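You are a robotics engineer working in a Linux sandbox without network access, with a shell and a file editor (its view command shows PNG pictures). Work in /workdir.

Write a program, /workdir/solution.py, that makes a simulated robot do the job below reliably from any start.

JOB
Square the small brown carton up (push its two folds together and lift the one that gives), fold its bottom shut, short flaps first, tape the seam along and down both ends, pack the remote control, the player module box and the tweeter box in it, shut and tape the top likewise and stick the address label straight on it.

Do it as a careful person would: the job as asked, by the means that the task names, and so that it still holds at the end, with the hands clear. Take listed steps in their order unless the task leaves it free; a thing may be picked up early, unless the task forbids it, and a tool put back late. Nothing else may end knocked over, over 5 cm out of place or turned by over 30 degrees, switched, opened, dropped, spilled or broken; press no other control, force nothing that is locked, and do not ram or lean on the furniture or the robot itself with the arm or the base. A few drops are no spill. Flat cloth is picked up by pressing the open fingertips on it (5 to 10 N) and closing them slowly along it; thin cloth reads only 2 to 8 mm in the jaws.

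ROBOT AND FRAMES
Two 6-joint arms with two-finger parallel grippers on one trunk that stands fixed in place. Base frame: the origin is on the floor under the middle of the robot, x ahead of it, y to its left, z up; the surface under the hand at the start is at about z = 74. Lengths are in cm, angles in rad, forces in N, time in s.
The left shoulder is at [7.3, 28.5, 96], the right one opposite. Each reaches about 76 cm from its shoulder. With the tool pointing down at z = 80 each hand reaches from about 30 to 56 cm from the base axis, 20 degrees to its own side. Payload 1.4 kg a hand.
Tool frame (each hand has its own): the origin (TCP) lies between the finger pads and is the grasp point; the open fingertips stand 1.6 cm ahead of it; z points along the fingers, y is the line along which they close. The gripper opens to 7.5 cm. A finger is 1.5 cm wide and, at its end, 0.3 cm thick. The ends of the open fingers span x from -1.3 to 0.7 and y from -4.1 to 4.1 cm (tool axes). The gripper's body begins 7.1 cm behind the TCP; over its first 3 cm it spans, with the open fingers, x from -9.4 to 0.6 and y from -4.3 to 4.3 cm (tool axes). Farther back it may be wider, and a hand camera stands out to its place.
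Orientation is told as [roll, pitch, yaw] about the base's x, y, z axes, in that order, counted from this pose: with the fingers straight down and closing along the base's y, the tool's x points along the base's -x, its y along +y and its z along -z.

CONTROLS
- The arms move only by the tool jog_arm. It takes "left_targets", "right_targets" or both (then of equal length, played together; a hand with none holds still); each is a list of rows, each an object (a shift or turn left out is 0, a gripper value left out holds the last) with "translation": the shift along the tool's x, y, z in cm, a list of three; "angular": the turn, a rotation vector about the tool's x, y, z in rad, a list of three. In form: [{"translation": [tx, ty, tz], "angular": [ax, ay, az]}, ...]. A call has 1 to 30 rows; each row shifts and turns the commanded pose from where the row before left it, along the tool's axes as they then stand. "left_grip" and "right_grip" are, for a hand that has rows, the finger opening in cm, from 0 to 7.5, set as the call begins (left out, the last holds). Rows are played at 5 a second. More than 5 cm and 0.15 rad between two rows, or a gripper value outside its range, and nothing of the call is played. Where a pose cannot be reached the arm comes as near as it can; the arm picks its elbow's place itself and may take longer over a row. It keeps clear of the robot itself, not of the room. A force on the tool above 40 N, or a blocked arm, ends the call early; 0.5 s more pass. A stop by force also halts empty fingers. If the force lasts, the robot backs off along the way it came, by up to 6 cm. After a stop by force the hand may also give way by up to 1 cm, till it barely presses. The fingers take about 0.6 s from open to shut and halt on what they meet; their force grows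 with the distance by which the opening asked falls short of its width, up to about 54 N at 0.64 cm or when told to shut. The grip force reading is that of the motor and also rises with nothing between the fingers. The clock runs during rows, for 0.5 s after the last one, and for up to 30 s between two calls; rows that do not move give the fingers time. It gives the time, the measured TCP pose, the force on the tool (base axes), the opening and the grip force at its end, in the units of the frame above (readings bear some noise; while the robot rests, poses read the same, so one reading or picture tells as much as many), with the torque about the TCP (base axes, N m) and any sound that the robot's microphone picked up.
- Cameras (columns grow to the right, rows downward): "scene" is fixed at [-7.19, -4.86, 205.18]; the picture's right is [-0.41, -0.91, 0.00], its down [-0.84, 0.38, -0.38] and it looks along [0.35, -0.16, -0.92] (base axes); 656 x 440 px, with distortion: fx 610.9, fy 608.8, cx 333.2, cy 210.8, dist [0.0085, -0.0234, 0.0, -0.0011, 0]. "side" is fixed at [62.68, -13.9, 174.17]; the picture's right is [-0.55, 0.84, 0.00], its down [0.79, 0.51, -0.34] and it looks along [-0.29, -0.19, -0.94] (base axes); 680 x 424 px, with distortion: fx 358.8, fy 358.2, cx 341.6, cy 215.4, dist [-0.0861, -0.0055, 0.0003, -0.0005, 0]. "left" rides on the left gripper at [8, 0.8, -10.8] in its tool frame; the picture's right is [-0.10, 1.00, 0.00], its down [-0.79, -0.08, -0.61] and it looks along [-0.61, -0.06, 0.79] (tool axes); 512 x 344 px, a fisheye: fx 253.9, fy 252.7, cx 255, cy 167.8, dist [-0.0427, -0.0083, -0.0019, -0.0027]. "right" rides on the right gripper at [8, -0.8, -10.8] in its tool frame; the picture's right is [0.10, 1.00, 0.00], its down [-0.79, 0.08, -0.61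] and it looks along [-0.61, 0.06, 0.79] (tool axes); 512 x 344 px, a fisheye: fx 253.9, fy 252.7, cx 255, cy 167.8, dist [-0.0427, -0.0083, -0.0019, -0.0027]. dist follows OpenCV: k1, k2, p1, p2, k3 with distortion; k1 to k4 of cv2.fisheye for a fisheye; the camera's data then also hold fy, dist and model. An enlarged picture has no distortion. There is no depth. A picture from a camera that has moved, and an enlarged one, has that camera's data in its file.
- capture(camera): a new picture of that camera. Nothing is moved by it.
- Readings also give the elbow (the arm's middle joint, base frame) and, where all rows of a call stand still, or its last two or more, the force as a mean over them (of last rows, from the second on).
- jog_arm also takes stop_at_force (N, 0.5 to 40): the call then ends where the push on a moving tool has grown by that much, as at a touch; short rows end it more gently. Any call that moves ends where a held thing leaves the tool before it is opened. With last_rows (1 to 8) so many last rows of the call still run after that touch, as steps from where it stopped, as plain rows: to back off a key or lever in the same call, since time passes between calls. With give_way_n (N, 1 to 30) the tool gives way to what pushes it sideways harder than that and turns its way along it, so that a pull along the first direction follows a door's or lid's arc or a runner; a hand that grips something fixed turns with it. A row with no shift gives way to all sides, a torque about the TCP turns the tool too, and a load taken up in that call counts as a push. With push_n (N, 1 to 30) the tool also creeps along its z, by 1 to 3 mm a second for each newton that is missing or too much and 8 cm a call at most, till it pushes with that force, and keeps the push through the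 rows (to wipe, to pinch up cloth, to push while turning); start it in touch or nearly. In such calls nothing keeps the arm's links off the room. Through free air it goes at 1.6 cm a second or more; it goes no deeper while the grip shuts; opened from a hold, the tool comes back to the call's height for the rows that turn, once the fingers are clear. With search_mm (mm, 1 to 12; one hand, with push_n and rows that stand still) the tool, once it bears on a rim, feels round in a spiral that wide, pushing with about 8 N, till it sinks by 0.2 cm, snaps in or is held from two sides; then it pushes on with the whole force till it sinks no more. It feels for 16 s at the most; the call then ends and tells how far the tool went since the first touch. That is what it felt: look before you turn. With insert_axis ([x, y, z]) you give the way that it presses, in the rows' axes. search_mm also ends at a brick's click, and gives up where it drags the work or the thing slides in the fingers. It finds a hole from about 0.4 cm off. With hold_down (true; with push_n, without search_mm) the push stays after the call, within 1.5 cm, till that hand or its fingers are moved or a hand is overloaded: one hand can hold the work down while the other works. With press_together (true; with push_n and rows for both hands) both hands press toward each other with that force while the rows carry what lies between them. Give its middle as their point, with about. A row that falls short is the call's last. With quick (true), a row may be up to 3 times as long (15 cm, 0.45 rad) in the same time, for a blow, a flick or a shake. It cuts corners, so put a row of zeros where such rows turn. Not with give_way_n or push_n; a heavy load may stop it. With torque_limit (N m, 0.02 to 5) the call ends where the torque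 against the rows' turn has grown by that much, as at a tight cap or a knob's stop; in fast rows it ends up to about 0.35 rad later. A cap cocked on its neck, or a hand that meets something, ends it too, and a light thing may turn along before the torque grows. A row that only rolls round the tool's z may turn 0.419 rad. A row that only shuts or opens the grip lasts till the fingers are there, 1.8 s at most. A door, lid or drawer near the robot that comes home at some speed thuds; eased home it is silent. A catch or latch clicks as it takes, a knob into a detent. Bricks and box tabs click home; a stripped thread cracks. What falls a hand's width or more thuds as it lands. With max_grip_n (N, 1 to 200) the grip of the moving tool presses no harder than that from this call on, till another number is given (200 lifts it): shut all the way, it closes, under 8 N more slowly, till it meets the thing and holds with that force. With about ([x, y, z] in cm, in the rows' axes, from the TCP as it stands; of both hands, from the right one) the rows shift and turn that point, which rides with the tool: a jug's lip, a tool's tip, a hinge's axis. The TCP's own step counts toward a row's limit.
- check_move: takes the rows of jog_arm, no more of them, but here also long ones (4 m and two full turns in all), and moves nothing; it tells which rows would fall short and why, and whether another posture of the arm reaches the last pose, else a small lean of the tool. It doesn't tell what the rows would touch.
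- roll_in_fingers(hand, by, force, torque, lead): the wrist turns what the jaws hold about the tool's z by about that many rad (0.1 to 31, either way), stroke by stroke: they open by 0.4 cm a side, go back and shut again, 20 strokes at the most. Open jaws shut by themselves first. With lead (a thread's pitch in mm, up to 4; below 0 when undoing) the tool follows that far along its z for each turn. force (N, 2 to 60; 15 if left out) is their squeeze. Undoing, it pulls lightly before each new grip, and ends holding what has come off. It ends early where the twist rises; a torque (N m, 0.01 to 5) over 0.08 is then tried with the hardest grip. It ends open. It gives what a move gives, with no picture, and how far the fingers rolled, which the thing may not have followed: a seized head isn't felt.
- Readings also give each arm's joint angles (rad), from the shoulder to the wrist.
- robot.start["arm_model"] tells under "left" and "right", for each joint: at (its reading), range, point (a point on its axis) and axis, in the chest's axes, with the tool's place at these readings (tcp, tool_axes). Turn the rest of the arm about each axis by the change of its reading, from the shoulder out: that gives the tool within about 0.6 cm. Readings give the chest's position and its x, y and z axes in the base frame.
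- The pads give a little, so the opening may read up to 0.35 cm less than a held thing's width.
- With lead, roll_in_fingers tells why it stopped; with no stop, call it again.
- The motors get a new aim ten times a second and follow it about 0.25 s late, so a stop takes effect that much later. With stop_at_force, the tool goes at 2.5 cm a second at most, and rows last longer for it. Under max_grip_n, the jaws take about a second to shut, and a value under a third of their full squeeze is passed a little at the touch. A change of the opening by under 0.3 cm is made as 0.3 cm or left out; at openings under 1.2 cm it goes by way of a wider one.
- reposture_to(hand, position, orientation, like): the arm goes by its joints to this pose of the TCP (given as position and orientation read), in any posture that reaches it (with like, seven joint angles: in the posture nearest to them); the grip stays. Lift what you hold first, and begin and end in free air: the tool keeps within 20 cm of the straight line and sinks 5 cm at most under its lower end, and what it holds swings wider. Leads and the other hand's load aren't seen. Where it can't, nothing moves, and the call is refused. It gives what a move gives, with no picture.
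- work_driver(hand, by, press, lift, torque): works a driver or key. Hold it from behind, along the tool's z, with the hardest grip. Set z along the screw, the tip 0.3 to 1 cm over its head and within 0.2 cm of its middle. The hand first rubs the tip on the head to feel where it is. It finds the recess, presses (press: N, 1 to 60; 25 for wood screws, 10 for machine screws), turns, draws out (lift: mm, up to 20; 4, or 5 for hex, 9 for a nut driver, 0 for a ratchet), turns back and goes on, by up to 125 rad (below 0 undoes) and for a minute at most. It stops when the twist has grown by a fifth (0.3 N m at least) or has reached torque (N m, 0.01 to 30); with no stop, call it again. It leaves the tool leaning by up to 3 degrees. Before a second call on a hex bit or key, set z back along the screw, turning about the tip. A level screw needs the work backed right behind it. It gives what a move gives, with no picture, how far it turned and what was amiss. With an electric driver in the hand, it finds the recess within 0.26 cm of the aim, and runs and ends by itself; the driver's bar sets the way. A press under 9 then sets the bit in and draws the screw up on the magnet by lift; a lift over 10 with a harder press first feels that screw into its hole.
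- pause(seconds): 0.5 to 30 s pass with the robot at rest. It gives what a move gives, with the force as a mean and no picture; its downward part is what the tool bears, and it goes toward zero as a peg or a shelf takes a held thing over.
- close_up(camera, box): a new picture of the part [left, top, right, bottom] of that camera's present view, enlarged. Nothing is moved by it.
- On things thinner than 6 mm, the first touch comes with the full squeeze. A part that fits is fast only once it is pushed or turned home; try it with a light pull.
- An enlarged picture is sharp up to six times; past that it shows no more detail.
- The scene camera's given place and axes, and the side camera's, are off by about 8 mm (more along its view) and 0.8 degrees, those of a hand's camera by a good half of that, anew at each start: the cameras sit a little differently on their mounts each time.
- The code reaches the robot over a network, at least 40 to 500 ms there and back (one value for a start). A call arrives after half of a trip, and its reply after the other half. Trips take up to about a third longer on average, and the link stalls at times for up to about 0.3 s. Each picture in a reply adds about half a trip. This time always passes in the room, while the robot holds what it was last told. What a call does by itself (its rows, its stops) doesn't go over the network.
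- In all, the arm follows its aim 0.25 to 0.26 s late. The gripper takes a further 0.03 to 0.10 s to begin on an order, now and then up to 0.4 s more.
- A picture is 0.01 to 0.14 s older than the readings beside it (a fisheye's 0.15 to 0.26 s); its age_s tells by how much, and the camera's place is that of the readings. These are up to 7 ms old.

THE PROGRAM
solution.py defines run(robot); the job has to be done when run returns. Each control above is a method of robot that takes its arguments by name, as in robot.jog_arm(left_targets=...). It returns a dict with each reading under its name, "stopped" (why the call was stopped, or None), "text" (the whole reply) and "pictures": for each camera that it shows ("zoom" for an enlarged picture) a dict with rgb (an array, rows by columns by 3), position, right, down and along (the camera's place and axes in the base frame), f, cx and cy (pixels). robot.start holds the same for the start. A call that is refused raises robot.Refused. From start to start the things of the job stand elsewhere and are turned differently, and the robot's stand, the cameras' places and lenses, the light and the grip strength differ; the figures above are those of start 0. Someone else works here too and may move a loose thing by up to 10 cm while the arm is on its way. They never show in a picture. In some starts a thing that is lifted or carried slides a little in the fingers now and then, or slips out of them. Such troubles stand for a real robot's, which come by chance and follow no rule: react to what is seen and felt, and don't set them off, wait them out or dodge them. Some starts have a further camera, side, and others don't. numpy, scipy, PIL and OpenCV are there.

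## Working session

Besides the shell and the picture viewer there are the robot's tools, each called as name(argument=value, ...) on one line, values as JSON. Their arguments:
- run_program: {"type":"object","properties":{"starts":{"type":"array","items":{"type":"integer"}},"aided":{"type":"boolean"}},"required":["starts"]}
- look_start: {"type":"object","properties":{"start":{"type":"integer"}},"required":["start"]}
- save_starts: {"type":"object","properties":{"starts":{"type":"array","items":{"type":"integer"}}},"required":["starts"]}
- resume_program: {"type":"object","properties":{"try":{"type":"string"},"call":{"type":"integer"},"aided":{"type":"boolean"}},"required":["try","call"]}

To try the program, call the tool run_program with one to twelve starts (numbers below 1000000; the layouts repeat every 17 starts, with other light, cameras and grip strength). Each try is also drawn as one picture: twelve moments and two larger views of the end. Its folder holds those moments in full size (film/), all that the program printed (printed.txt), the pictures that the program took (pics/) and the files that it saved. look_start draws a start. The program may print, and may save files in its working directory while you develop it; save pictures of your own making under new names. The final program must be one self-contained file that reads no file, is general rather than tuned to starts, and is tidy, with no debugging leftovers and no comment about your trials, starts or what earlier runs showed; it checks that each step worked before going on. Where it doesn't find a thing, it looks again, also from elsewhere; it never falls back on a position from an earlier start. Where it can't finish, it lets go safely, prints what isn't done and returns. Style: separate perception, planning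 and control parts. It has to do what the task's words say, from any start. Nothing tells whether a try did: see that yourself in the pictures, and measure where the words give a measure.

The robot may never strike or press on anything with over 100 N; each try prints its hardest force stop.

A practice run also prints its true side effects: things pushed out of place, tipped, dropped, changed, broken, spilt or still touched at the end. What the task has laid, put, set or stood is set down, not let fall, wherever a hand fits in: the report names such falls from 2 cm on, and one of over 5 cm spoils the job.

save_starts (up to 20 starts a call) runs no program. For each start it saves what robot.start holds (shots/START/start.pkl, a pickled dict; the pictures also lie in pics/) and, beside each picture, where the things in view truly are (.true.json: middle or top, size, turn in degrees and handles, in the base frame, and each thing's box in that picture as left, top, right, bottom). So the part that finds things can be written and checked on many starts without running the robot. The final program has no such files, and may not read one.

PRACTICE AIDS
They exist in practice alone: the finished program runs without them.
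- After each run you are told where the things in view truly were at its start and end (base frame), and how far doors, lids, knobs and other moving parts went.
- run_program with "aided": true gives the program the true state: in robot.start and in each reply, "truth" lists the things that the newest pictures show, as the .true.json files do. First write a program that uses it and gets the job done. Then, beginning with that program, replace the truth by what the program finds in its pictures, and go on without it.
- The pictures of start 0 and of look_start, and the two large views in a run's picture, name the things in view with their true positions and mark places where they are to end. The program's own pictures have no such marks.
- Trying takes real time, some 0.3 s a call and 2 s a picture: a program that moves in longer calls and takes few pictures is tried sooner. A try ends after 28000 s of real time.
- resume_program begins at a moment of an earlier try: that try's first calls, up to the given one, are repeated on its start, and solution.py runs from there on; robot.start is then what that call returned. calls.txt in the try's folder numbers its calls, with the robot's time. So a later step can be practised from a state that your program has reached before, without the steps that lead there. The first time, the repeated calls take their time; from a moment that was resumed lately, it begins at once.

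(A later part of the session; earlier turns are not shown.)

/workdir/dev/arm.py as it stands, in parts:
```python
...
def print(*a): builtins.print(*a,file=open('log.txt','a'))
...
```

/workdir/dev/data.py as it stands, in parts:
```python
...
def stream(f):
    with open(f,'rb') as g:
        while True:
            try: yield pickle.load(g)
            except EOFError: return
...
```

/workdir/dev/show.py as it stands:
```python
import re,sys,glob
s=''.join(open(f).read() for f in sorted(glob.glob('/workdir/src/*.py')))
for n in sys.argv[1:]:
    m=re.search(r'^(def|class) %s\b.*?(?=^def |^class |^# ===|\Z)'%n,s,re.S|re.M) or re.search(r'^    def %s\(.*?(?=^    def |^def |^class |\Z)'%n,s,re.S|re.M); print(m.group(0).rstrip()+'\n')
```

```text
truly, at the start (base frame, cm): small brown carton middle [25.0, -25.4, 74.2], turned -127.0 degrees; remote control middle [37.1, -13.5, 74.9], turned -136.0 degrees; small brown carton inside top [21.7, -22.8, 81.3], turned -127.0 degrees; player module box middle [29.7, -3.7, 75.4], turned -137.0 degrees; tweeter box middle [42.3, -5.2, 75.8], turned -125.0 degrees; address label middle [49.8, -10.9, 81.5], turned -142.0 degrees; small brown carton back top flap middle [23.3, -41.6, 75.1], turned to 0.0 degrees (shut 90.0, open 0.0); carton leaflet middle [31.6, -58.6, 87.3], turned -139.0 degrees; small brown carton front top flap middle [31.7, -30.4, 74.2], turned to 0.0 degrees (shut 90.0, open 0.0); small brown carton left top flap middle [33.2, -27.8, 74.8], turned to 0.0 degrees (shut 90.0, open 0.0); small brown carton back wall middle [16.6, -36.6, 75.1], turned to 178.0 degrees (shut 90.0, open 0.0); small brown carton left bottom flap middle [20.5, -18.2, 74.8], turned to 0.0 degrees (shut 90.0, open 0.0); small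 brown carton left wall middle [26.8, -23.0, 74.8], turned to 2.0 degrees (shut 90.0, open 0.0); small brown carton front bottom flap middle [18.3, -20.3, 74.2], turned to 0.0 degrees (shut 90.0, open 0.0); small brown carton back bottom flap middle [9.9, -31.5, 75.1], turned to 0.0 degrees (shut 90.0, open 0.0); label feeder middle [51.8, -13.5, 77.7], turned -142.0 degrees
truly, at the end (base frame, cm): small brown carton middle [41.5, -24.2, 79.0], turned -93.0 degrees; address label middle [31.0, -23.9, 84.0], turned 178.0 degrees; small brown carton back top flap middle [30.7, -24.0, 83.8], turned to 90.3 degrees (shut 90.0, open 0.0); small brown carton right top flap middle [33.9, -30.6, 83.4], turned to 90.0 degrees (shut 90.0, open 0.0); small brown carton back wall middle [27.1, -23.8, 79.0], turned to 91.2 degrees (shut 90.0, open 0.0); small brown carton left top flap middle [34.7, -17.4, 83.4], turned to 90.0 degrees (shut 90.0, open 0.0); small brown carton front top flap middle [37.9, -24.0, 83.8], turned to 90.3 degrees (shut 90.0, open 0.0); small brown carton right wall middle [33.8, -34.2, 79.0], turned to 88.8 degrees (shut 90.0, open 0.0); small brown carton left wall middle [34.8, -13.8, 79.0], turned to 88.8 degrees (shut 90.0, open 0.0); carton leaflet middle [31.6, -58.6, 87.3], turned -139.0 degrees; red tape gun middle [-2.6, -51.5, 76.9], turned 6.0 degrees; label feeder middle [51.8, -13.5, 77.7], turned -142.0 degrees
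truly, parts that move: small brown carton back top flap turns from 90 (shut) to 0 (open) degrees: 0 at the start, -9.9 to 90.3 on the way, 90.3 at the end; small brown carton front top flap turns from 90 (shut) to 0 (open) degrees: 0 at the start, -0.9 to 90.4 on the way, 90.3 at the end; small brown carton left top flap turns from 90 (shut) to 0 (open) degrees: 0 at the start, 0 to 118.4 on the way, 90 at the end; small brown carton back wall turns from 90 (shut) to 0 (open) degrees: 178 at the start, 45 to 178 on the way, 91.2 at the end; small brown carton left bottom flap turns from 90 (shut) to 0 (open) degrees: 0 at the start, 0 to 130.8 on the way, 89.7 at the end; small brown carton left wall turns from 90 (shut) to 0 (open) degrees: 2 at the start, 2 to 135 on the way, 88.8 at the end; small brown carton front bottom flap turns from 90 (shut) to 0 (open) degrees: 0 at the start, -1.1 to 90.4 on the way, 90 at the end; small brown carton back bottom flap turns from 90 (shut) to 0 (open) degrees: 0 at the start, -7.3 to 90.4 on the way, 90 at the end

start 407: the program ran to its end; ended at 1672 s after 990 calls; force stops 0; side effects: none; picture: runs/086_start407/film.png
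truly, at the start (base frame, cm): remote control middle [40.1, -1.9, 74.9], turned 40.0 degrees; small brown carton inside top [34.9, -20.3, 81.3], turned -136.0 degrees; player module box middle [53.9, 10.1, 75.4], turned 80.0 degrees; tweeter box middle [48.0, 0.9, 75.8], turned 153.0 degrees; address label middle [60.7, -3.6, 81.5], turned -117.0 degrees; small brown carton front top flap middle [43.6, -29.3, 74.2], turned to 0.0 degrees (shut 90.0, open 0.0); small brown carton left top flap middle [45.5, -26.9, 74.8], turned to 0.0 degrees (shut 90.0, open 0.0); carton leaflet middle [51.7, -44.9, 87.3], turned -139.0 degrees; small brown carton left wall middle [39.9, -21.2, 74.8], turned to 2.0 degrees (shut 90.0, open 0.0); small brown carton back top flap middle [33.6, -39.1, 75.1], turned to 0.0 degrees (shut 90.0, open 0.0); small brown carton back wall middle [27.8, -33.1, 75.1], turned to 178.0 degrees (shut 90.0, open 0.0); small brown carton left bottom flap middle [34.4, -15.5, 74.8], turned to 0.0 degrees (shut 90.0, open 0.0); small brown carton front bottom flap middle [31.9, -17.3, 74.2], turned to 0.0 degrees (shut 90.0, open 0.0); small brown carton back bottom flap middle [21.9, -27.1, 75.1], turned to 0.0 degrees (shut 90.0, open 0.0); label feeder middle [63.6, -5.1, 77.7], turned -117.0 degrees; red tape gun middle [5.5, -47.1, 76.9], turned -27.0 degrees
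truly, at the end (base frame, cm): small brown carton middle [47.2, -13.8, 79.0], turned -92.0 degrees; address label middle [36.4, -13.6, 84.0], turned -180.0 degrees; small brown carton back top flap middle [36.4, -14.0, 83.8], turned to 90.3 degrees (shut 90.0, open 0.0); small brown carton right top flap middle [39.7, -20.5, 83.4], turned to 90.0 degrees (shut 90.0, open 0.0); small brown carton front top flap middle [43.6, -13.7, 83.8], turned to 90.3 degrees (shut 90.0, open 0.0); small brown carton back wall middle [32.8, -13.9, 79.0], turned to 92.3 degrees (shut 90.0, open 0.0); small brown carton left top flap middle [40.3, -7.3, 83.4], turned to 90.0 degrees (shut 90.0, open 0.0); small brown carton right wall middle [39.7, -24.1, 79.0], turned to 87.7 degrees (shut 90.0, open 0.0); small brown carton left wall middle [40.3, -3.7, 79.0], turned to 87.7 degrees (shut 90.0, open 0.0); carton leaflet middle [51.7, -44.9, 87.3], turned -139.0 degrees; label feeder middle [63.5, -5.1, 77.7], turned -117.0 degrees
truly, parts that move: small brown carton front top flap turns from 90 (shut) to 0 (open) degrees: 0 at the start, 0 to 90.3 on the way, 90.3 at the end; small brown carton left top flap turns from 90 (shut) to 0 (open) degrees: 0 at the start, -1.3 to 115.9 on the way, 90 at the end; small brown carton left wall turns from 90 (shut) to 0 (open) degrees: 2 at the start, 2 to 135 on the way, 87.7 at the end; small brown carton back top flap turns from 90 (shut) to 0 (open) degrees: 0 at the start, -12.1 to 90.4 on the way, 90.3 at the end; small brown carton back wall turns from 90 (shut) to 0 (open) degrees: 178 at the start, 45 to 178 on the way, 92.3 at the end; small brown carton left bottom flap turns from 90 (shut) to 0 (open) degrees: 0 at the start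, 0 to 125.8 on the way, 89.7 at the end; small brown carton front bottom flap turns from 90 (shut) to 0 (open) degrees: 0 at the start, -1.4 to 90.4 on the way, 90 at the end; small brown carton back bottom flap turns from 90 (shut) to 0 (open) degrees: 0 at the start, -11.9 to 90.4 on the way, 90 at the end

start 408: the program ran to its end; ended at 1394 s after 1036 calls; force stops 0; side effects: none; picture: runs/086_start408/film.png
truly, at the start (base frame, cm): small brown carton middle [29.0, -20.1, 74.2], turned -108.0 degrees; remote control middle [52.7, -26.6, 74.9], turned 166.0 degrees; small brown carton inside top [25.0, -18.8, 81.3], turned -108.0 degrees; player module box middle [52.0, -10.0, 75.4], turned 14.0 degrees; tweeter box middle [40.9, -7.2, 75.8], turned -176.0 degrees; address label middle [69.0, -8.2, 81.5], turned -141.0 degrees; small brown carton back wall middle [24.6, -33.4, 75.1], turned to 178.0 degrees (shut 90.0, open 0.0); small brown carton back top flap middle [32.6, -36.0, 75.1], turned to 0.0 degrees (shut 90.0, open 0.0); small brown carton left wall middle [29.9, -17.2, 74.8], turned to 2.0 degrees (shut 90.0, open 0.0); small brown carton front top flap middle [36.9, -22.7, 74.2], turned to 0.0 degrees (shut 90.0, open 0.0); small brown carton back bottom flap middle [16.6, -30.7, 75.1], turned to 0.0 degrees (shut 90.0, open 0.0); small brown carton left top flap middle [37.5, -19.7, 74.8], turned to 0.0 degrees (shut 90.0, open 0.0); small brown carton front bottom flap middle [21.0, -17.5, 74.2], turned to 0.0 degrees (shut 90.0, open 0.0); small brown carton left bottom flap middle [22.3, -14.7, 74.8], turned to 0.0 degrees (shut 90.0, open 0.0); red tape gun middle [14.3, -51.4, 76.9], turned -26.0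 degrees; carton leaflet middle [56.1, -52.1, 87.3], turned -128.0 degrees
truly, at the end (base frame, cm): small brown carton middle [47.1, -18.5, 79.0], turned -95.0 degrees; address label middle [36.6, -17.4, 84.0], turned 176.0 degrees; small brown carton back top flap middle [36.3, -17.4, 83.8], turned to 90.3 degrees (shut 90.0, open 0.0); small brown carton right top flap middle [39.3, -24.4, 83.4], turned to 90.0 degrees (shut 90.0, open 0.0); small brown carton front top flap middle [43.5, -18.1, 83.8], turned to 90.3 degrees (shut 90.0, open 0.0); small brown carton back wall middle [32.8, -17.1, 79.0], turned to 90.0 degrees (shut 90.0, open 0.0); small brown carton left top flap middle [40.5, -11.2, 83.4], turned to 90.0 degrees (shut 90.0, open 0.0); small brown carton right wall middle [38.9, -27.9, 79.0], turned to 90.0 degrees (shut 90.0, open 0.0); small brown carton left wall middle [40.9, -7.6, 79.0], turned to 90.0 degrees (shut 90.0, open 0.0); red tape gun middle [15.3, -52.8, 76.9], turned -2.0 degrees; carton leaflet middle [56.1, -52.1, 87.3], turned -128.0 degrees
truly, parts that move: small brown carton back wall turns from 90 (shut) to 0 (open) degrees: 178 at the start, 45 to 178 on the way, 90 at the end; small brown carton back top flap turns from 90 (shut) to 0 (open) degrees: 0 at the start, -11 to 90.4 on the way, 90.3 at the end; small brown carton left wall turns from 90 (shut) to 0 (open) degrees: 2 at the start, 2 to 135 on the way, 90 at the end; small brown carton front top flap turns from 90 (shut) to 0 (open) degrees: 0 at the start, -0.9 to 90.4 on the way, 90.3 at the end; small brown carton back bottom flap turns from 90 (shut) to 0 (open) degrees: 0 at the start, -10.9 to 90.4 on the way, 90 at the end; small brown carton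 left top flap turns from 90 (shut) to 0 (open) degrees: 0 at the start, 0 to 122.7 on the way, 90 at the end; small brown carton front bottom flap turns from 90 (shut) to 0 (open) degrees: 0 at the start, -0.6 to 90.3 on the way, 90 at the end; small brown carton left bottom flap turns from 90 (shut) to 0 (open) degrees: 0 at the start, 0 to 127.3 on the way, 89.7 at the end

start 409: the program ran to its end; ended at 1378 s after 1095 calls; force stops 0; side effects: pk label is still touched; picture: runs/086_start409/film.png
truly, at the start (base frame, cm): remote control middle [50.0, -16.0, 74.9], turned -176.0 degrees; small brown carton inside top [29.7, -10.9, 81.3], turned -137.0 degrees; player module box middle [51.9, 10.0, 75.4], turned -178.0 degrees; tweeter box middle [55.0, -4.6, 75.8], turned 89.0 degrees; address label middle [65.9, -10.6, 81.5], turned -131.0 degrees; small brown carton back top flap middle [28.1, -29.6, 75.1], turned to 0.0 degrees (shut 90.0, open 0.0); small brown carton front top flap middle [38.3, -20.1, 74.2], turned to 0.0 degrees (shut 90.0, open 0.0); small brown carton back wall middle [22.4, -23.5, 75.1], turned to 178.0 degrees (shut 90.0, open 0.0); small brown carton left top flap middle [40.3, -17.7, 74.8], turned to 0.0 degrees (shut 90.0, open 0.0); small brown carton left bottom flap middle [29.4, -6.0, 74.8], turned to 0.0 degrees (shut 90.0, open 0.0); small brown carton right top flap middle [25.6, -31.4, 74.4], turned to -0.0 degrees (shut 90.0, open 0.0); small brown carton left wall middle [34.8, -11.9, 74.8], turned to 2.0 degrees (shut 90.0, open 0.0); small brown carton front bottom flap middle [26.9, -7.8, 74.2], turned to 0.0 degrees (shut 90.0, open 0.0); small brown carton back bottom flap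 middle [16.7, -17.4, 75.1], turned to 0.0 degrees (shut 90.0, open 0.0); carton leaflet middle [52.9, -49.6, 87.3], turned -133.0 degrees; label feeder middle [68.4, -12.8, 77.7], turned -131.0 degrees
truly, at the end (base frame, cm): small brown carton middle [46.8, -13.9, 79.0], turned -92.0 degrees; remote control middle [36.1, -13.7, 75.7], turned -5.0 degrees; address label middle [41.5, 14.6, 94.0], turned -116.0 degrees; red tape gun middle [8.9, -56.1, 76.9], turned -38.0 degrees; small brown carton left top flap middle [39.9, -7.0, 83.4], turned to 90.0 degrees (shut 90.0, open 0.0); small brown carton left wall middle [40.0, -3.4, 79.0], turned to 89.9 degrees (shut 90.0, open 0.0); small brown carton back top flap middle [36.0, -13.5, 83.8], turned to 90.3 degrees (shut 90.0, open 0.0); small brown carton front top flap middle [43.3, -13.7, 83.8], turned to 90.3 degrees (shut 90.0, open 0.0); small brown carton back wall middle [32.5, -13.3, 79.0], turned to 90.1 degrees (shut 90.0, open 0.0); small brown carton back bottom flap middle [36.0, -13.5, 74.2], turned to 90.0 degrees (shut 90.0, open 0.0); small brown carton right top flap middle [39.4, -20.2, 83.4], turned to 90.0 degrees (shut 90.0, open 0.0); cone driver middle [-14.2, -75.1, 75.8], turned -137.0 degrees; rubber seal middle [-20.3, -68.4, 74.4], turned -137.0 degrees; filter board middle [-25.6, -61.8, 75.0], turned -137.0 degrees; small brown carton right wall middle [39.2, -23.8, 79.0], turned to 89.9 degrees (shut 90.0, open 0.0); label feeder middle [68.4, -12.8, 77.7], turned -131.0 degrees
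truly, parts that move: small brown carton back top flap turns from 90 (shut) to 0 (open) degrees: 0 at the start, -12.3 to 90.3 on the way, 90.3 at the end; small brown carton front top flap turns from 90 (shut) to 0 (open) degrees: 0 at the start, -1.3 to 90.4 on the way, 90.3 at the end; small brown carton back wall turns from 90 (shut) to 0 (open) degrees: 178 at the start, 45 to 178 on the way, 90.1 at the end; small brown carton left top flap turns from 90 (shut) to 0 (open) degrees: 0 at the start, 0 to 118.2 on the way, 90 at the end; small brown carton left bottom flap turns from 90 (shut) to 0 (open) degrees: 0 at the start, 0 to 123.3 on the way, 89.7 at the end; small brown carton right top flap turns from 90 (shut) to 0 (open) degrees: -0 at the start, -0.1 to 107.1 on the way, 90 at the end; small brown carton left wall turns from 90 (shut) to 0 (open) degrees: 2 at the start, 2 to 135 on the way, 89.9 at the end; small brown carton front bottom flap turns from 90 (shut) to 0 (open) degrees: 0 at the start, -0.4 to 90.3 on the way, 90 at the end
Stopped because the label is nowhere to be seen. Not done: stick the label on; take the hands clear.

start 410: the program ran to its end; ended at 1842 s after 1024 calls; force stops 0; side effects: none; picture: runs/086_start410/film.png
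truly, at the start (base frame, cm): small brown carton middle [25.4, 3.5, 74.2], turned -82.0 degrees; remote control middle [48.9, 15.4, 74.9], turned 88.0 degrees; small brown carton inside top [21.2, 2.8, 81.3], turned -82.0 degrees; player module box middle [38.6, 40.5, 75.4], turned 109.0 degrees; tweeter box middle [31.4, 21.9, 75.8], turned 38.0 degrees; address label middle [48.4, 37.5, 81.5], turned -86.0 degrees; small brown carton left wall middle [25.0, 6.4, 74.8], turned to 2.0 degrees (shut 90.0, open 0.0); small brown carton back wall middle [27.4, -10.4, 75.1], turned to 178.0 degrees (shut 90.0, open 0.0); small brown carton front top flap middle [33.7, 4.7, 74.2], turned to 0.0 degrees (shut 90.0, open 0.0); small brown carton left top flap middle [32.9, 7.6, 74.8], turned to 0.0 degrees (shut 90.0, open 0.0); small brown carton front bottom flap middle [17.1, 2.2, 74.2], turned to 0.0 degrees (shut 90.0, open 0.0); small brown carton left bottom flap middle [17.1, 5.3, 74.8], turned to 0.0 degrees (shut 90.0, open 0.0); small brown carton back top flap middle [35.7, -9.2, 75.1], turned to 0.0 degrees (shut 90.0, open 0.0); small brown carton back bottom flap middle [19.2, -11.6, 75.1], turned to 0.0 degrees (shut 90.0, open 0.0); label feeder middle [51.7, 37.7, 77.7], turned -86.0 degrees; red tape gun middle [35.4, -36.9, 76.9], turned 6.0 degrees
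truly, at the end (base frame, cm): small brown carton middle [47.2, -12.3, 79.0], turned -90.0 degrees; address label middle [37.2, -12.2, 84.0], turned 179.0 degrees; small brown carton back top flap middle [36.4, -12.3, 83.8], turned to 90.3 degrees (shut 90.0, open 0.0); small brown carton right top flap middle [39.9, -18.9, 83.4], turned to 90.0 degrees (shut 90.0, open 0.0); small brown carton front top flap middle [43.6, -12.3, 83.8], turned to 90.3 degrees (shut 90.0, open 0.0); small brown carton back wall middle [32.8, -12.3, 79.0], turned to 90.3 degrees (shut 90.0, open 0.0); small brown carton left top flap middle [40.0, -5.7, 83.4], turned to 90.0 degrees (shut 90.0, open 0.0); small brown carton right wall middle [39.9, -22.5, 79.0], turned to 89.7 degrees (shut 90.0, open 0.0); small brown carton left wall middle [40.0, -2.1, 79.0], turned to 89.7 degrees (shut 90.0, open 0.0); carton leaflet middle [68.9, -9.2, 87.3], turned -97.0 degrees
truly, parts that move: small brown carton left wall turns from 90 (shut) to 0 (open) degrees: 2 at the start, 2 to 135 on the way, 89.7 at the end; small brown carton back wall turns from 90 (shut) to 0 (open) degrees: 178 at the start, 45 to 178 on the way, 90.3 at the end; small brown carton front top flap turns from 90 (shut) to 0 (open) degrees: 0 at the start, -1.1 to 90.4 on the way, 90.3 at the end; small brown carton left top flap turns from 90 (shut) to 0 (open) degrees: 0 at the start, 0 to 119.4 on the way, 90 at the end; small brown carton front bottom flap turns from 90 (shut) to 0 (open) degrees: 0 at the start, -0.6 to 90.4 on the way, 90 at the end; small brown carton left bottom flap turns from 90 (shut) to 0 (open) degrees: 0 at the start, 0 to 121.7 on the way, 89.7 at the end; small brown carton back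 top flap turns from 90 (shut) to 0 (open) degrees: 0 at the start, -12.7 to 90.4 on the way, 90.3 at the end; small brown carton back bottom flap turns from 90 (shut) to 0 (open) degrees: 0 at the start, -11.9 to 90.3 on the way, 90 at the end

start 411: the program ran to its end; ended at 1356 s after 977 calls; force stops 0; side effects: none; picture: runs/086_start411/film.png
truly, at the start (base frame, cm): small brown carton middle [31.3, -29.7, 74.2], turned -128.0 degrees; remote control middle [50.2, -2.2, 74.9], turned 154.0 degrees; small brown carton inside top [28.0, -27.2, 81.3], turned -128.0 degrees; player module box middle [51.6, -24.2, 75.4], turned -39.0 degrees; tweeter box middle [37.8, -10.8, 75.8], turned -35.0 degrees; address label middle [62.4, -16.8, 81.5], turned -120.0 degrees; small brown carton back wall middle [22.8, -40.8, 75.1], turned to 178.0 degrees (shut 90.0, open 0.0); small brown carton back bottom flap middle [16.1, -35.7, 75.1], turned to 0.0 degrees (shut 90.0, open 0.0); small brown carton left wall middle [33.1, -27.3, 74.8], turned to 2.0 degrees (shut 90.0, open 0.0); small brown carton right wall middle [20.9, -43.2, 74.4], turned to 2.0 degrees (shut 90.0, open 0.0); small brown carton front bottom flap middle [24.7, -24.6, 74.2], turned to 0.0 degrees (shut 90.0, open 0.0); small brown carton back top flap middle [29.4, -45.9, 75.1], turned to 0.0 degrees (shut 90.0, open 0.0); small brown carton left bottom flap middle [26.8, -22.5, 74.8], turned to 0.0 degrees (shut 90.0, open 0.0); small brown carton right bottom flap middle [14.6, -38.3, 74.4], turned to -0.0 degrees (shut 90.0, open 0.0); small brown carton front top flap middle [37.9, -34.8, 74.2], turned to 0.0 degrees (shut 90.0, open 0.0); small brown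 carton left top flap middle [39.5, -32.2, 74.8], turned to 0.0 degrees (shut 90.0, open 0.0)
truly, at the end (base frame, cm): small brown carton middle [46.8, -18.5, 79.0], turned -95.0 degrees; address label middle [36.4, -17.9, 84.0], turned 176.0 degrees; small brown carton back top flap middle [36.1, -17.6, 83.8], turned to 90.3 degrees (shut 90.0, open 0.0); small brown carton right top flap middle [39.1, -24.4, 83.4], turned to 90.0 degrees (shut 90.0, open 0.0); small brown carton front top flap middle [43.3, -18.1, 83.8], turned to 90.3 degrees (shut 90.0, open 0.0); small brown carton back wall middle [32.5, -17.2, 79.0], turned to 90.5 degrees (shut 90.0, open 0.0); small brown carton left top flap middle [40.3, -11.3, 83.4], turned to 90.0 degrees (shut 90.0, open 0.0); small brown carton right wall middle [38.7, -28.0, 79.0], turned to 89.5 degrees (shut 90.0, open 0.0); small brown carton back bottom flap middle [36.1, -17.6, 74.2], turned to 90.0 degrees (shut 90.0, open 0.0); small brown carton left wall middle [40.6, -7.7, 79.0], turned to 89.5 degrees (shut 90.0, open 0.0); label feeder middle [65.3, -18.5, 77.7], turned -120.0 degrees
truly, parts that move: small brown carton back wall turns from 90 (shut) to 0 (open) degrees: 178 at the start, 45 to 178 on the way, 90.5 at the end; small brown carton back bottom flap turns from 90 (shut) to 0 (open) degrees: 0 at the start, -10.7 to 90.4 on the way, 90 at the end; small brown carton left wall turns from 90 (shut) to 0 (open) degrees: 2 at the start, 2 to 135 on the way, 89.5 at the end; small brown carton right wall turns from 90 (shut) to 0 (open) degrees: 2 at the start, 2 to 135 on the way, 89.5 at the end; small brown carton front bottom flap turns from 90 (shut) to 0 (open) degrees: 0 at the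 start, -1.4 to 90.3 on the way, 90 at the end; small brown carton back top flap turns from 90 (shut) to 0 (open) degrees: 0 at the start, -10.5 to 90.3 on the way, 90.3 at the end; small brown carton left bottom flap turns from 90 (shut) to 0 (open) degrees: 0 at the start, 0 to 125.7 on the way, 89.7 at the end; small brown carton right bottom flap turns from 90 (shut) to 0 (open) degrees: -0 at the start, -0.2 to 117.4 on the way, 89.7 at the end
```

```bash
cd /workdir; cmp solution.py tmp/sol_v3.py && echo same; cat dev/ends.py; python3 dev/ends.py 086; sed -n '/^def take_label/,$p' src/g5_pack.py; ls runs/086_start409 runs/086_start409/pics | tail -30
```

```text
same
"""ends.py run : the last large hand view of each start's film -> tmp/a.png"""
import sys,glob,cv2,numpy as np
t=[]
for d in sorted(glob.glob('/workdir/runs/%s_start*'%sys.argv[1])):
    im=cv2.imread(d+'/film.png'); im=im[600:900,720:1200].copy()
    cv2.putText(im,d.split('start')[-1],(4,290),0,.9,(255,255,255),2); t.append(im)
while len(t)%3: t.append(0*t[0])
cv2.imwrite('/workdir/tmp/a.png',np.vstack([np.hstack(t[i:i+3]) for i in range(0,len(t),3)]))
def take_label(work, hand, roll, skew):
    stages = work.approach('label', partial(peeling, hand=hand, roll=roll, skew=skew))
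    work.play(stages, reach=.4)
    work.arms.shut(LABEL_GRIP, hand)
    shape = np.array([[x, y, -.5, 1.8] for x in (-1.5, 1, 3.5) for y in (-1.5, 1.5)])
    work.arms.loads[hand] = Load('label', inverse(label_grip(0, roll, skew)), 0, shape)
    work.play(stages, peel=.3)


def lay_label(work, hand, roll, skew, half):
    arms, world = work.arms, work.world
    stages = work.approach('carton', partial(labelling, hand=hand, roll=roll, skew=skew, half=half))
    seat = label_seat(world.carton, hand, half)
    expected = raised(seat, arms.pose(hand)[2, 3] - seat[2, 3])
    seen = fit_label(world, expected, .62, [picture for picture in work.watch('carton') if picture.camera != hand], work.calibration)
    if seen is not None:
        displace(stages, hand, expected @ inverse(seen))
    elif recognise(world, 'label', work.watch('label'), work.calibration):
        work.release(hand, world.places['label'], 3)
        raise Trouble('the label stays on its feeder')
    work.play(stages, ready=.5, lay=.3, press=.4)
    work.release(hand, world.places['label'], .8)
    work.play(stages, free=.4, leave=.7)


def stuck_label(work):
    """The label's pose on the lid, or None."""
    (hand, _, _), half = work.label_hold
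    pictures = work.peer(origin(work.world.carton.top), Z)
    work.sight('carton', pictures)
    return fit_label(work.world, label_seat(work.world.carton, hand, half), 0, pictures, work.calibration)


def stick_label(work):
    world, stuck = work.world, None
    if work.label_hold and not work.arms.loads:
        stuck = stuck_label(work)
    if stuck is None:
        if not work.arms.loads:
            centre(work)
            spot, *work.label_hold = label_hold(work.calibration, world)
            bring(work, spot)
            take_label(work, *work.label_hold[0])
        lay_label(work, *work.label_hold[0], work.label_hold[1])
        stuck = stuck_label(work)
    if stuck is None:
        raise Trouble('the label does not show on the lid')
    on_lid = inverse(world.carton.top) @ stuck
    dabs = work.approach('carton', *(partial(smoothing, label=on_lid, hand=hand) for hand in (RIGHT, LEFT)))
    for stage in dabs.values():
        work.arms.move(stage, .25)
978_side.json
978_side.png
980_left.json
980_left.png
981_right.json
981_right.png
982_scene.json
982_scene.png
983_side.json
983_side.png
985_left.json
985_left.png
986_right.json
986_right.png
987_scene.json
987_scene.png
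988_side.json
988_side.png
990_left.json
990_left.png
991_right.json
991_right.png
992_scene.json
992_scene.png
993_side.json
993_side.png
998_scene.json
998_scene.png
999_side.json
999_side.png
```

View /workdir/tmp/a.png

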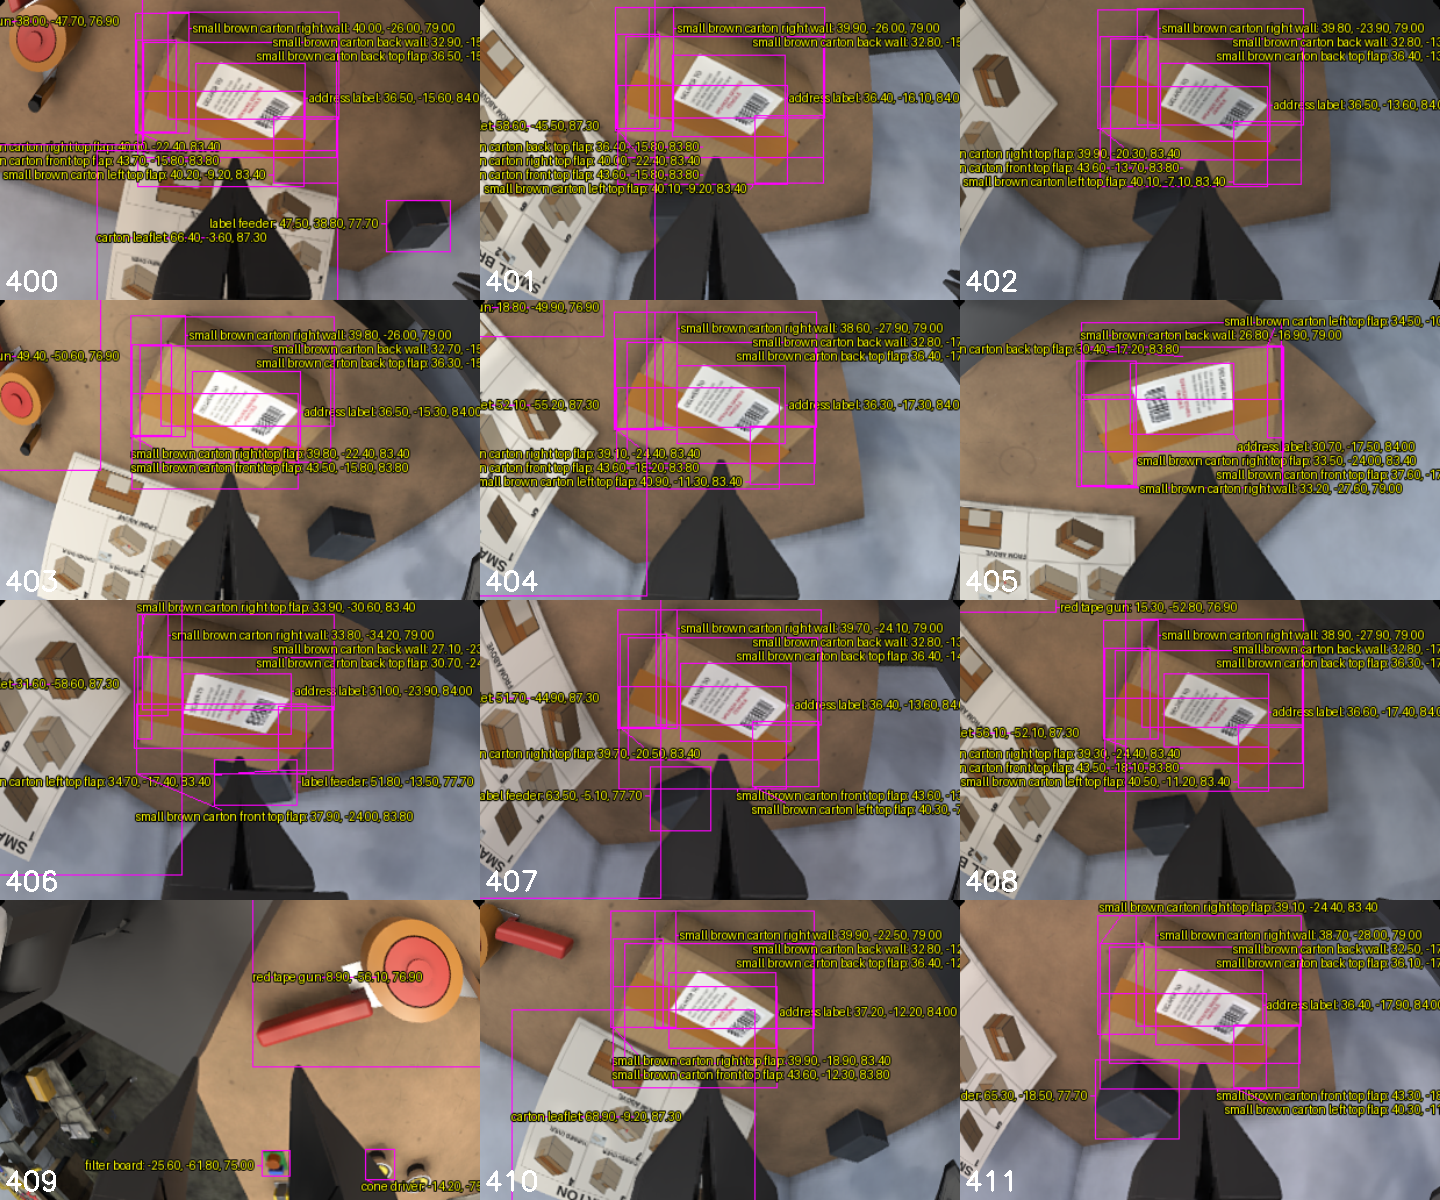

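```bash
cd /workdir && awk '$1>=770 && $1<=900' runs/086_start409/calls.txt | grep jog | awk '{printf "%s@%s ",$1,$2}'; echo; ls runs/086_start409/pics | grep left.png | sed 's/_left.png//' | sort -n | tr '\n' ' '; python3 dev/show.py let_go labelling label_grip peeling
```

```text
770@1032.0 771@1038.6 772@1041.1 773@1042.4 778@1051.4 783@1053.5 784@1059.4 785@1060.6 796@1069.4 803@1075.5 808@1077.9 809@1080.0 814@1087.7 815@1090.2 820@1093.3 825@1095.4 826@1097.4 828@1105.4 829@1111.1 834@1113.2 837@1116.3 838@1121.3 842@1122.9 843@1126.7 844@1130.7 845@1132.0 846@1135.2 848@1144.3 849@1149.6 851@1151.8 852@1153.2 853@1154.6 857@1164.2 858@1167.0 865@1174.6 870@1176.9 871@1179.0 872@1179.8 873@1180.6 874@1182.4 875@1183.8 878@1187.2 882@1189.4 887@1192.8 892@1196.3 897@1201.1 
000 004 009 014 019 024 030 040 045 067 072 091 102 109 119 125 135 143 156 162 166 171 181 187 199 206 212 223 240 246 259 274 279 285 294 304 320 326 333 340 345 354 359 367 373 378 385 391 398 403 412 422 438 443 450 458 463 475 481 486 493 513 531 537 541 545 550 555 572 577 586 603 609 627 645 651 659 671 677 683 694 709 714 727 742 747 752 761 771 786 791 798 805 810 818 823 831 837 842 849 855 861 866 875 885 900 905 912 929 934 939 944 949 954 965 970 975 980 985 990 1001 1006 1011 1016 1021 1026 1037 1042 1047 1052 1057 1062 1073 1078 1083 1088 1093 1098 1109 1114 1119 1124 1129 1134 def let_go(work):
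    """Draw the hands back from whatever they touch, and put back what they still hold. A label has to stay in the hand."""
    arms = work.arms
    for hand in HANDS:
        pose = arms.pose(hand)
        if hand in arms.loads and not arms.holds(hand):
            work.world.lost |= {arms.loads[hand].name} - {'label'}
            work.release(hand, on_table(*planar(pose @ arms.loads[hand].pose)), 2.5)
        arms.move({hand: [pose]}, .5)
        if hand not in arms.loads and .1 < arms.opening(hand) < 1:
            arms.grip({hand: 2.5})
    for hand in HANDS:
        work.play(work.plan(backing_off(hand, arms.pose(hand), arms.opening(hand))), leave=.5)
        arms.trim(hand)
    for hand, load in list(arms.loads.items()):
        if load.name != 'label':
            put_down(work, hand, work.world.places[load.name])

def labelling(carton, hand, roll, skew, half):
    """One hand lays the label on its seat, and lets go while the other one holds it down."""
    seat, slope = label_seat(carton, hand, half), span(.4, .6, .1)
    lay = seat @ shift(z=1 + 1.6 * np.sin(slope)) @ label_grip(slope, roll, skew)
    away, (finger, liking) = lay @ shift(z=-5), dab(OTHER[hand], apply(seat, 2 * X))
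    pressed = pushing(finger, -5 * Z)
    return {hand: Ways(0, -5 * abs(slope - .5), ready=[raised(lay, 7)], lay=[lay], press=[lay] * 2, free=[away], leave=[raised(away, 3)]),
            OTHER[hand]: Ways(0, liking, ready=[raised(finger, 13)], lay=[raised(finger, 4)], press=[finger, pressed], free=[pressed],
                              leave=[raised(finger, 4)])}

def label_grip(slope, roll, skew):
    """The tool's pose, in the label's frame, with the jaws above and below its free end."""
    return shift(-LABEL_HOLD) @ posture(skew, QUARTER - slope) @ turn(Z, roll)

def peeling(place, hand, roll, skew, avoid=Boxes()):
    """The hand pinches the label's free end and draws it off the feeder."""
    slope = span(.25, .55, .1)

    def grip(back=0., up=0.):
        return place @ shift(-back, 0, LABEL_Z + .6 + up) @ label_grip(slope, roll, skew)

    return {hand: Ways(3, -5 * abs(slope - .45), avoid, ready=[grip(5, 1)], reach=[grip()], peel=[grip(8), grip(9, 3)])}
```

```bash
cd /workdir && cat > tmp/v409.py <<'E'
import glob,cv2,numpy as np,sys
a,b=int(sys.argv[1]),int(sys.argv[2]); cams=sys.argv[3].split(',')
fs=sorted([f for f in glob.glob('/workdir/runs/086_start409/pics/*.png') if a<=int(f.split('/')[-1].split('_')[0])<=b and f.split('_')[-1][:-4] in cams],key=lambda f:int(f.split('/')[-1].split('_')[0]))
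t=[]
for f in fs:
    im=cv2.resize(cv2.imread(f),(380,256)); cv2.putText(im,f.split('/')[-1][:-4],(4,22),0,.7,(0,255,255),2); t.append(im)
while len(t)%4: t.append(0*t[0])
cv2.imwrite('/workdir/tmp/a.png',np.vstack([np.hstack(t[i:i+4]) for i in range(0,len(t),4)])); print(len(fs))
E
python3 tmp/v409.py 845 935 left; awk '$1>=835 && $1<=935' runs/086_start409/calls.txt | awk '{printf "%s%s ",substr($4,1,2),($4=="jog_arm")?$1"@"int($2):""}'
```

```text
11
cl cl jo837@1116 jo838@1121 ca cl cl jo842@1122 jo843@1126 jo844@1130 jo845@1132 jo846@1135 ca jo848@1144 jo849@1149 ca jo851@1151 jo852@1153 jo853@1154 ca cl cl jo857@1164 jo858@1167 ca ca cl cl ca ca jo865@1174 ca ca cl cl jo870@1176 jo871@1179 jo872@1179 jo873@1180 jo874@1182 jo875@1183 ca ca jo878@1187 ca cl cl jo882@1189 ca ca cl cl jo887@1192 ca ca cl cl jo892@1196 ca ca ca ca jo897@1201 ca ca ca ca jo902@1203 ca ca ca ca jo907@1207 ca ca ca ca jo912@1209 jo913@1210 jo914@1211 jo915@1213 ca ca jo918@1217 ca ca cl cl jo923@1221 ca ca cl cl jo928@1224 ca ca ca ca jo933@1229 ca ca 
```

View /workdir/tmp/a.png

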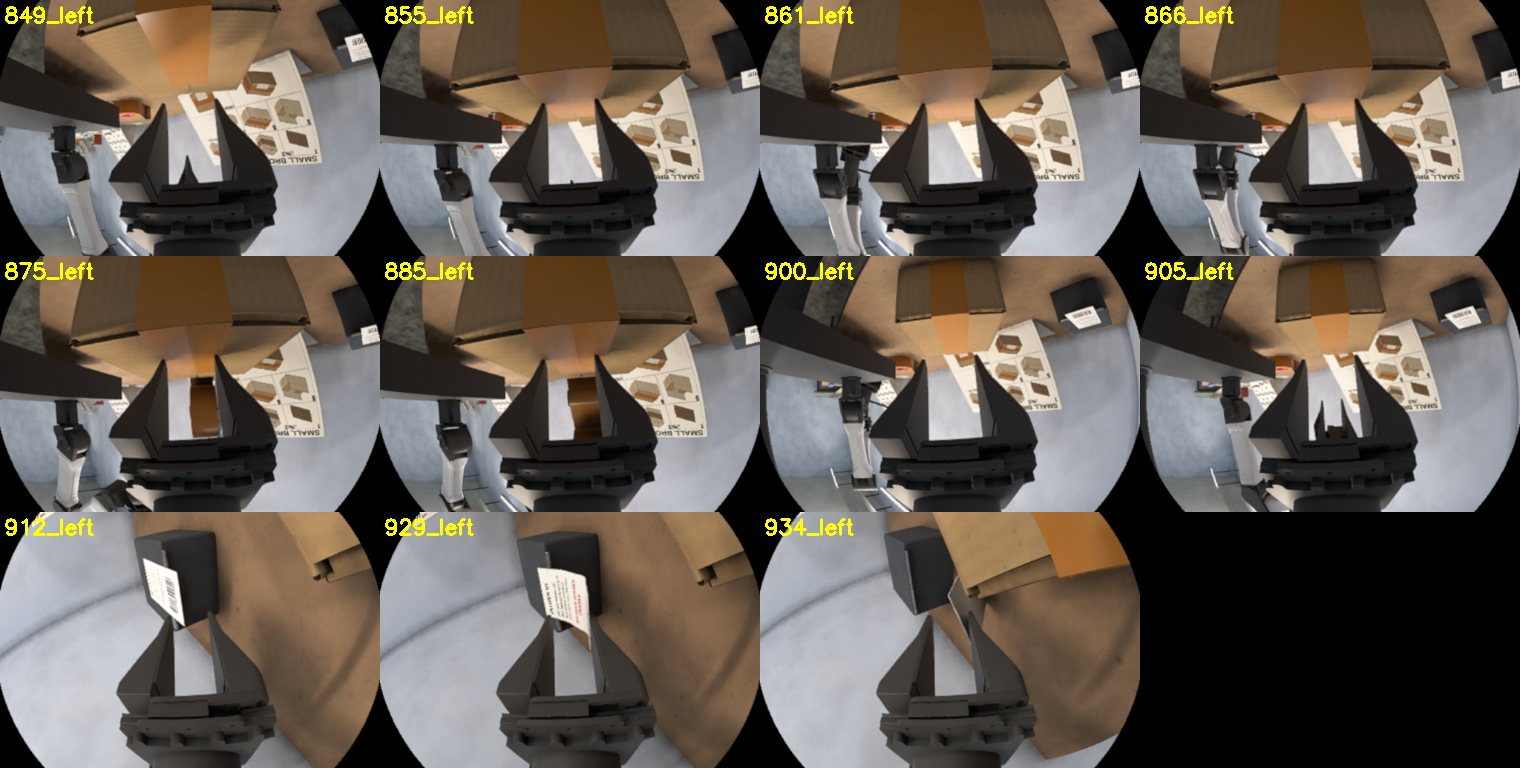

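```bash
cd /workdir && python3 tmp/v409.py 912 937 left,right,scene,side; cat > tmp/lb.py <<'E'
import sys; sys.path.insert(0,'/workdir/dev')
from data import *
for run in('084_start325','083_start318','084_start329'):
    last=0; out=[]
    for n,s,cmd,aims,r,loads,hs in stream(f'/workdir/runs/{run}/hist.pkl'):
        if s=='label': out.append(f"{n}{getattr(aims[hs[0]],'name','')}:{''.join(h[0] for h in hs)} {r['clock']-last:.1f}s w{r['left_grip_width']:.2f}/{r['left_grip_force']:.0f}")
        last=r['clock']
    print(run,'; '.join(out[:9]))
E
python3 tmp/lb.py; sed -n 864,888p runs/086_start409/calls.txt | tr '\n' ';'; grep -n "^LABEL_" src/*.py
```

```text
9
084_start325 888:l 13.4s w3.00/0; 893reach:l 5.6s w3.00/0; 894reach:l 6.6s w0.08/4; 895peel:l 3.2s w0.05/2; 896:lr 8.0s w0.05/2; 897:lr 1.8s w0.05/2; 906ready:lr 8.9s w0.05/3; 907lay:lr 2.8s w0.07/3; 908press:lr 2.0s w0.05/2
083_start318 941:l 11.4s w3.01/0; 946reach:l 3.3s w3.01/0; 947reach:l 2.9s w0.03/31; 948peel:l 2.9s w0.03/31; 949:l 7.4s w0.03/31; 950:r 2.3s w0.03/31; 959ready:lr 4.5s w0.03/32; 960lay:lr 2.5s w0.03/31; 961press:lr 1.7s w0.03/31
084_start329 937:l 6.4s w3.00/0; 942reach:l 2.8s w3.00/0; 943reach:l 6.0s w0.04/3; 944peel:l 2.8s w0.04/3; 945:lr 5.2s w0.04/3; 954ready:lr 3.3s w0.04/3; 955lay:lr 2.4s w0.04/3; 956press:lr 1.6s w0.04/2; 957:l 1.4s w0.70/0
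864 1168.5 s capture;865 1174.6 s jog_arm;866 1174.9 s capture;867 1175.0 s capture;868 1175.2 s close_up;869 1175.3 s close_up;870 1176.9 s jog_arm;871 1179.0 s jog_arm;872 1179.8 s jog_arm;873 1180.6 s jog_arm;874 1182.4 s jog_arm;875 1183.8 s jog_arm;876 1184.2 s capture;877 1184.3 s capture;878 1187.2 s jog_arm;879 1187.5 s capture;880 1187.6 s close_up;881 1187.8 s close_up;882 1189.4 s jog_arm;883 1189.8 s capture;884 1189.9 s capture;885 1190.0 s close_up;886 1190.1 s close_up;887 1192.8 s jog_arm;888 1193.2 s capture;src/c2_search.py:109:LABEL_PATTERN = [('white', LABEL_Z, patch(*LABEL[:2]), 1), ('white', LABEL_Z, rim(*LABEL[:2]), -.5),
```

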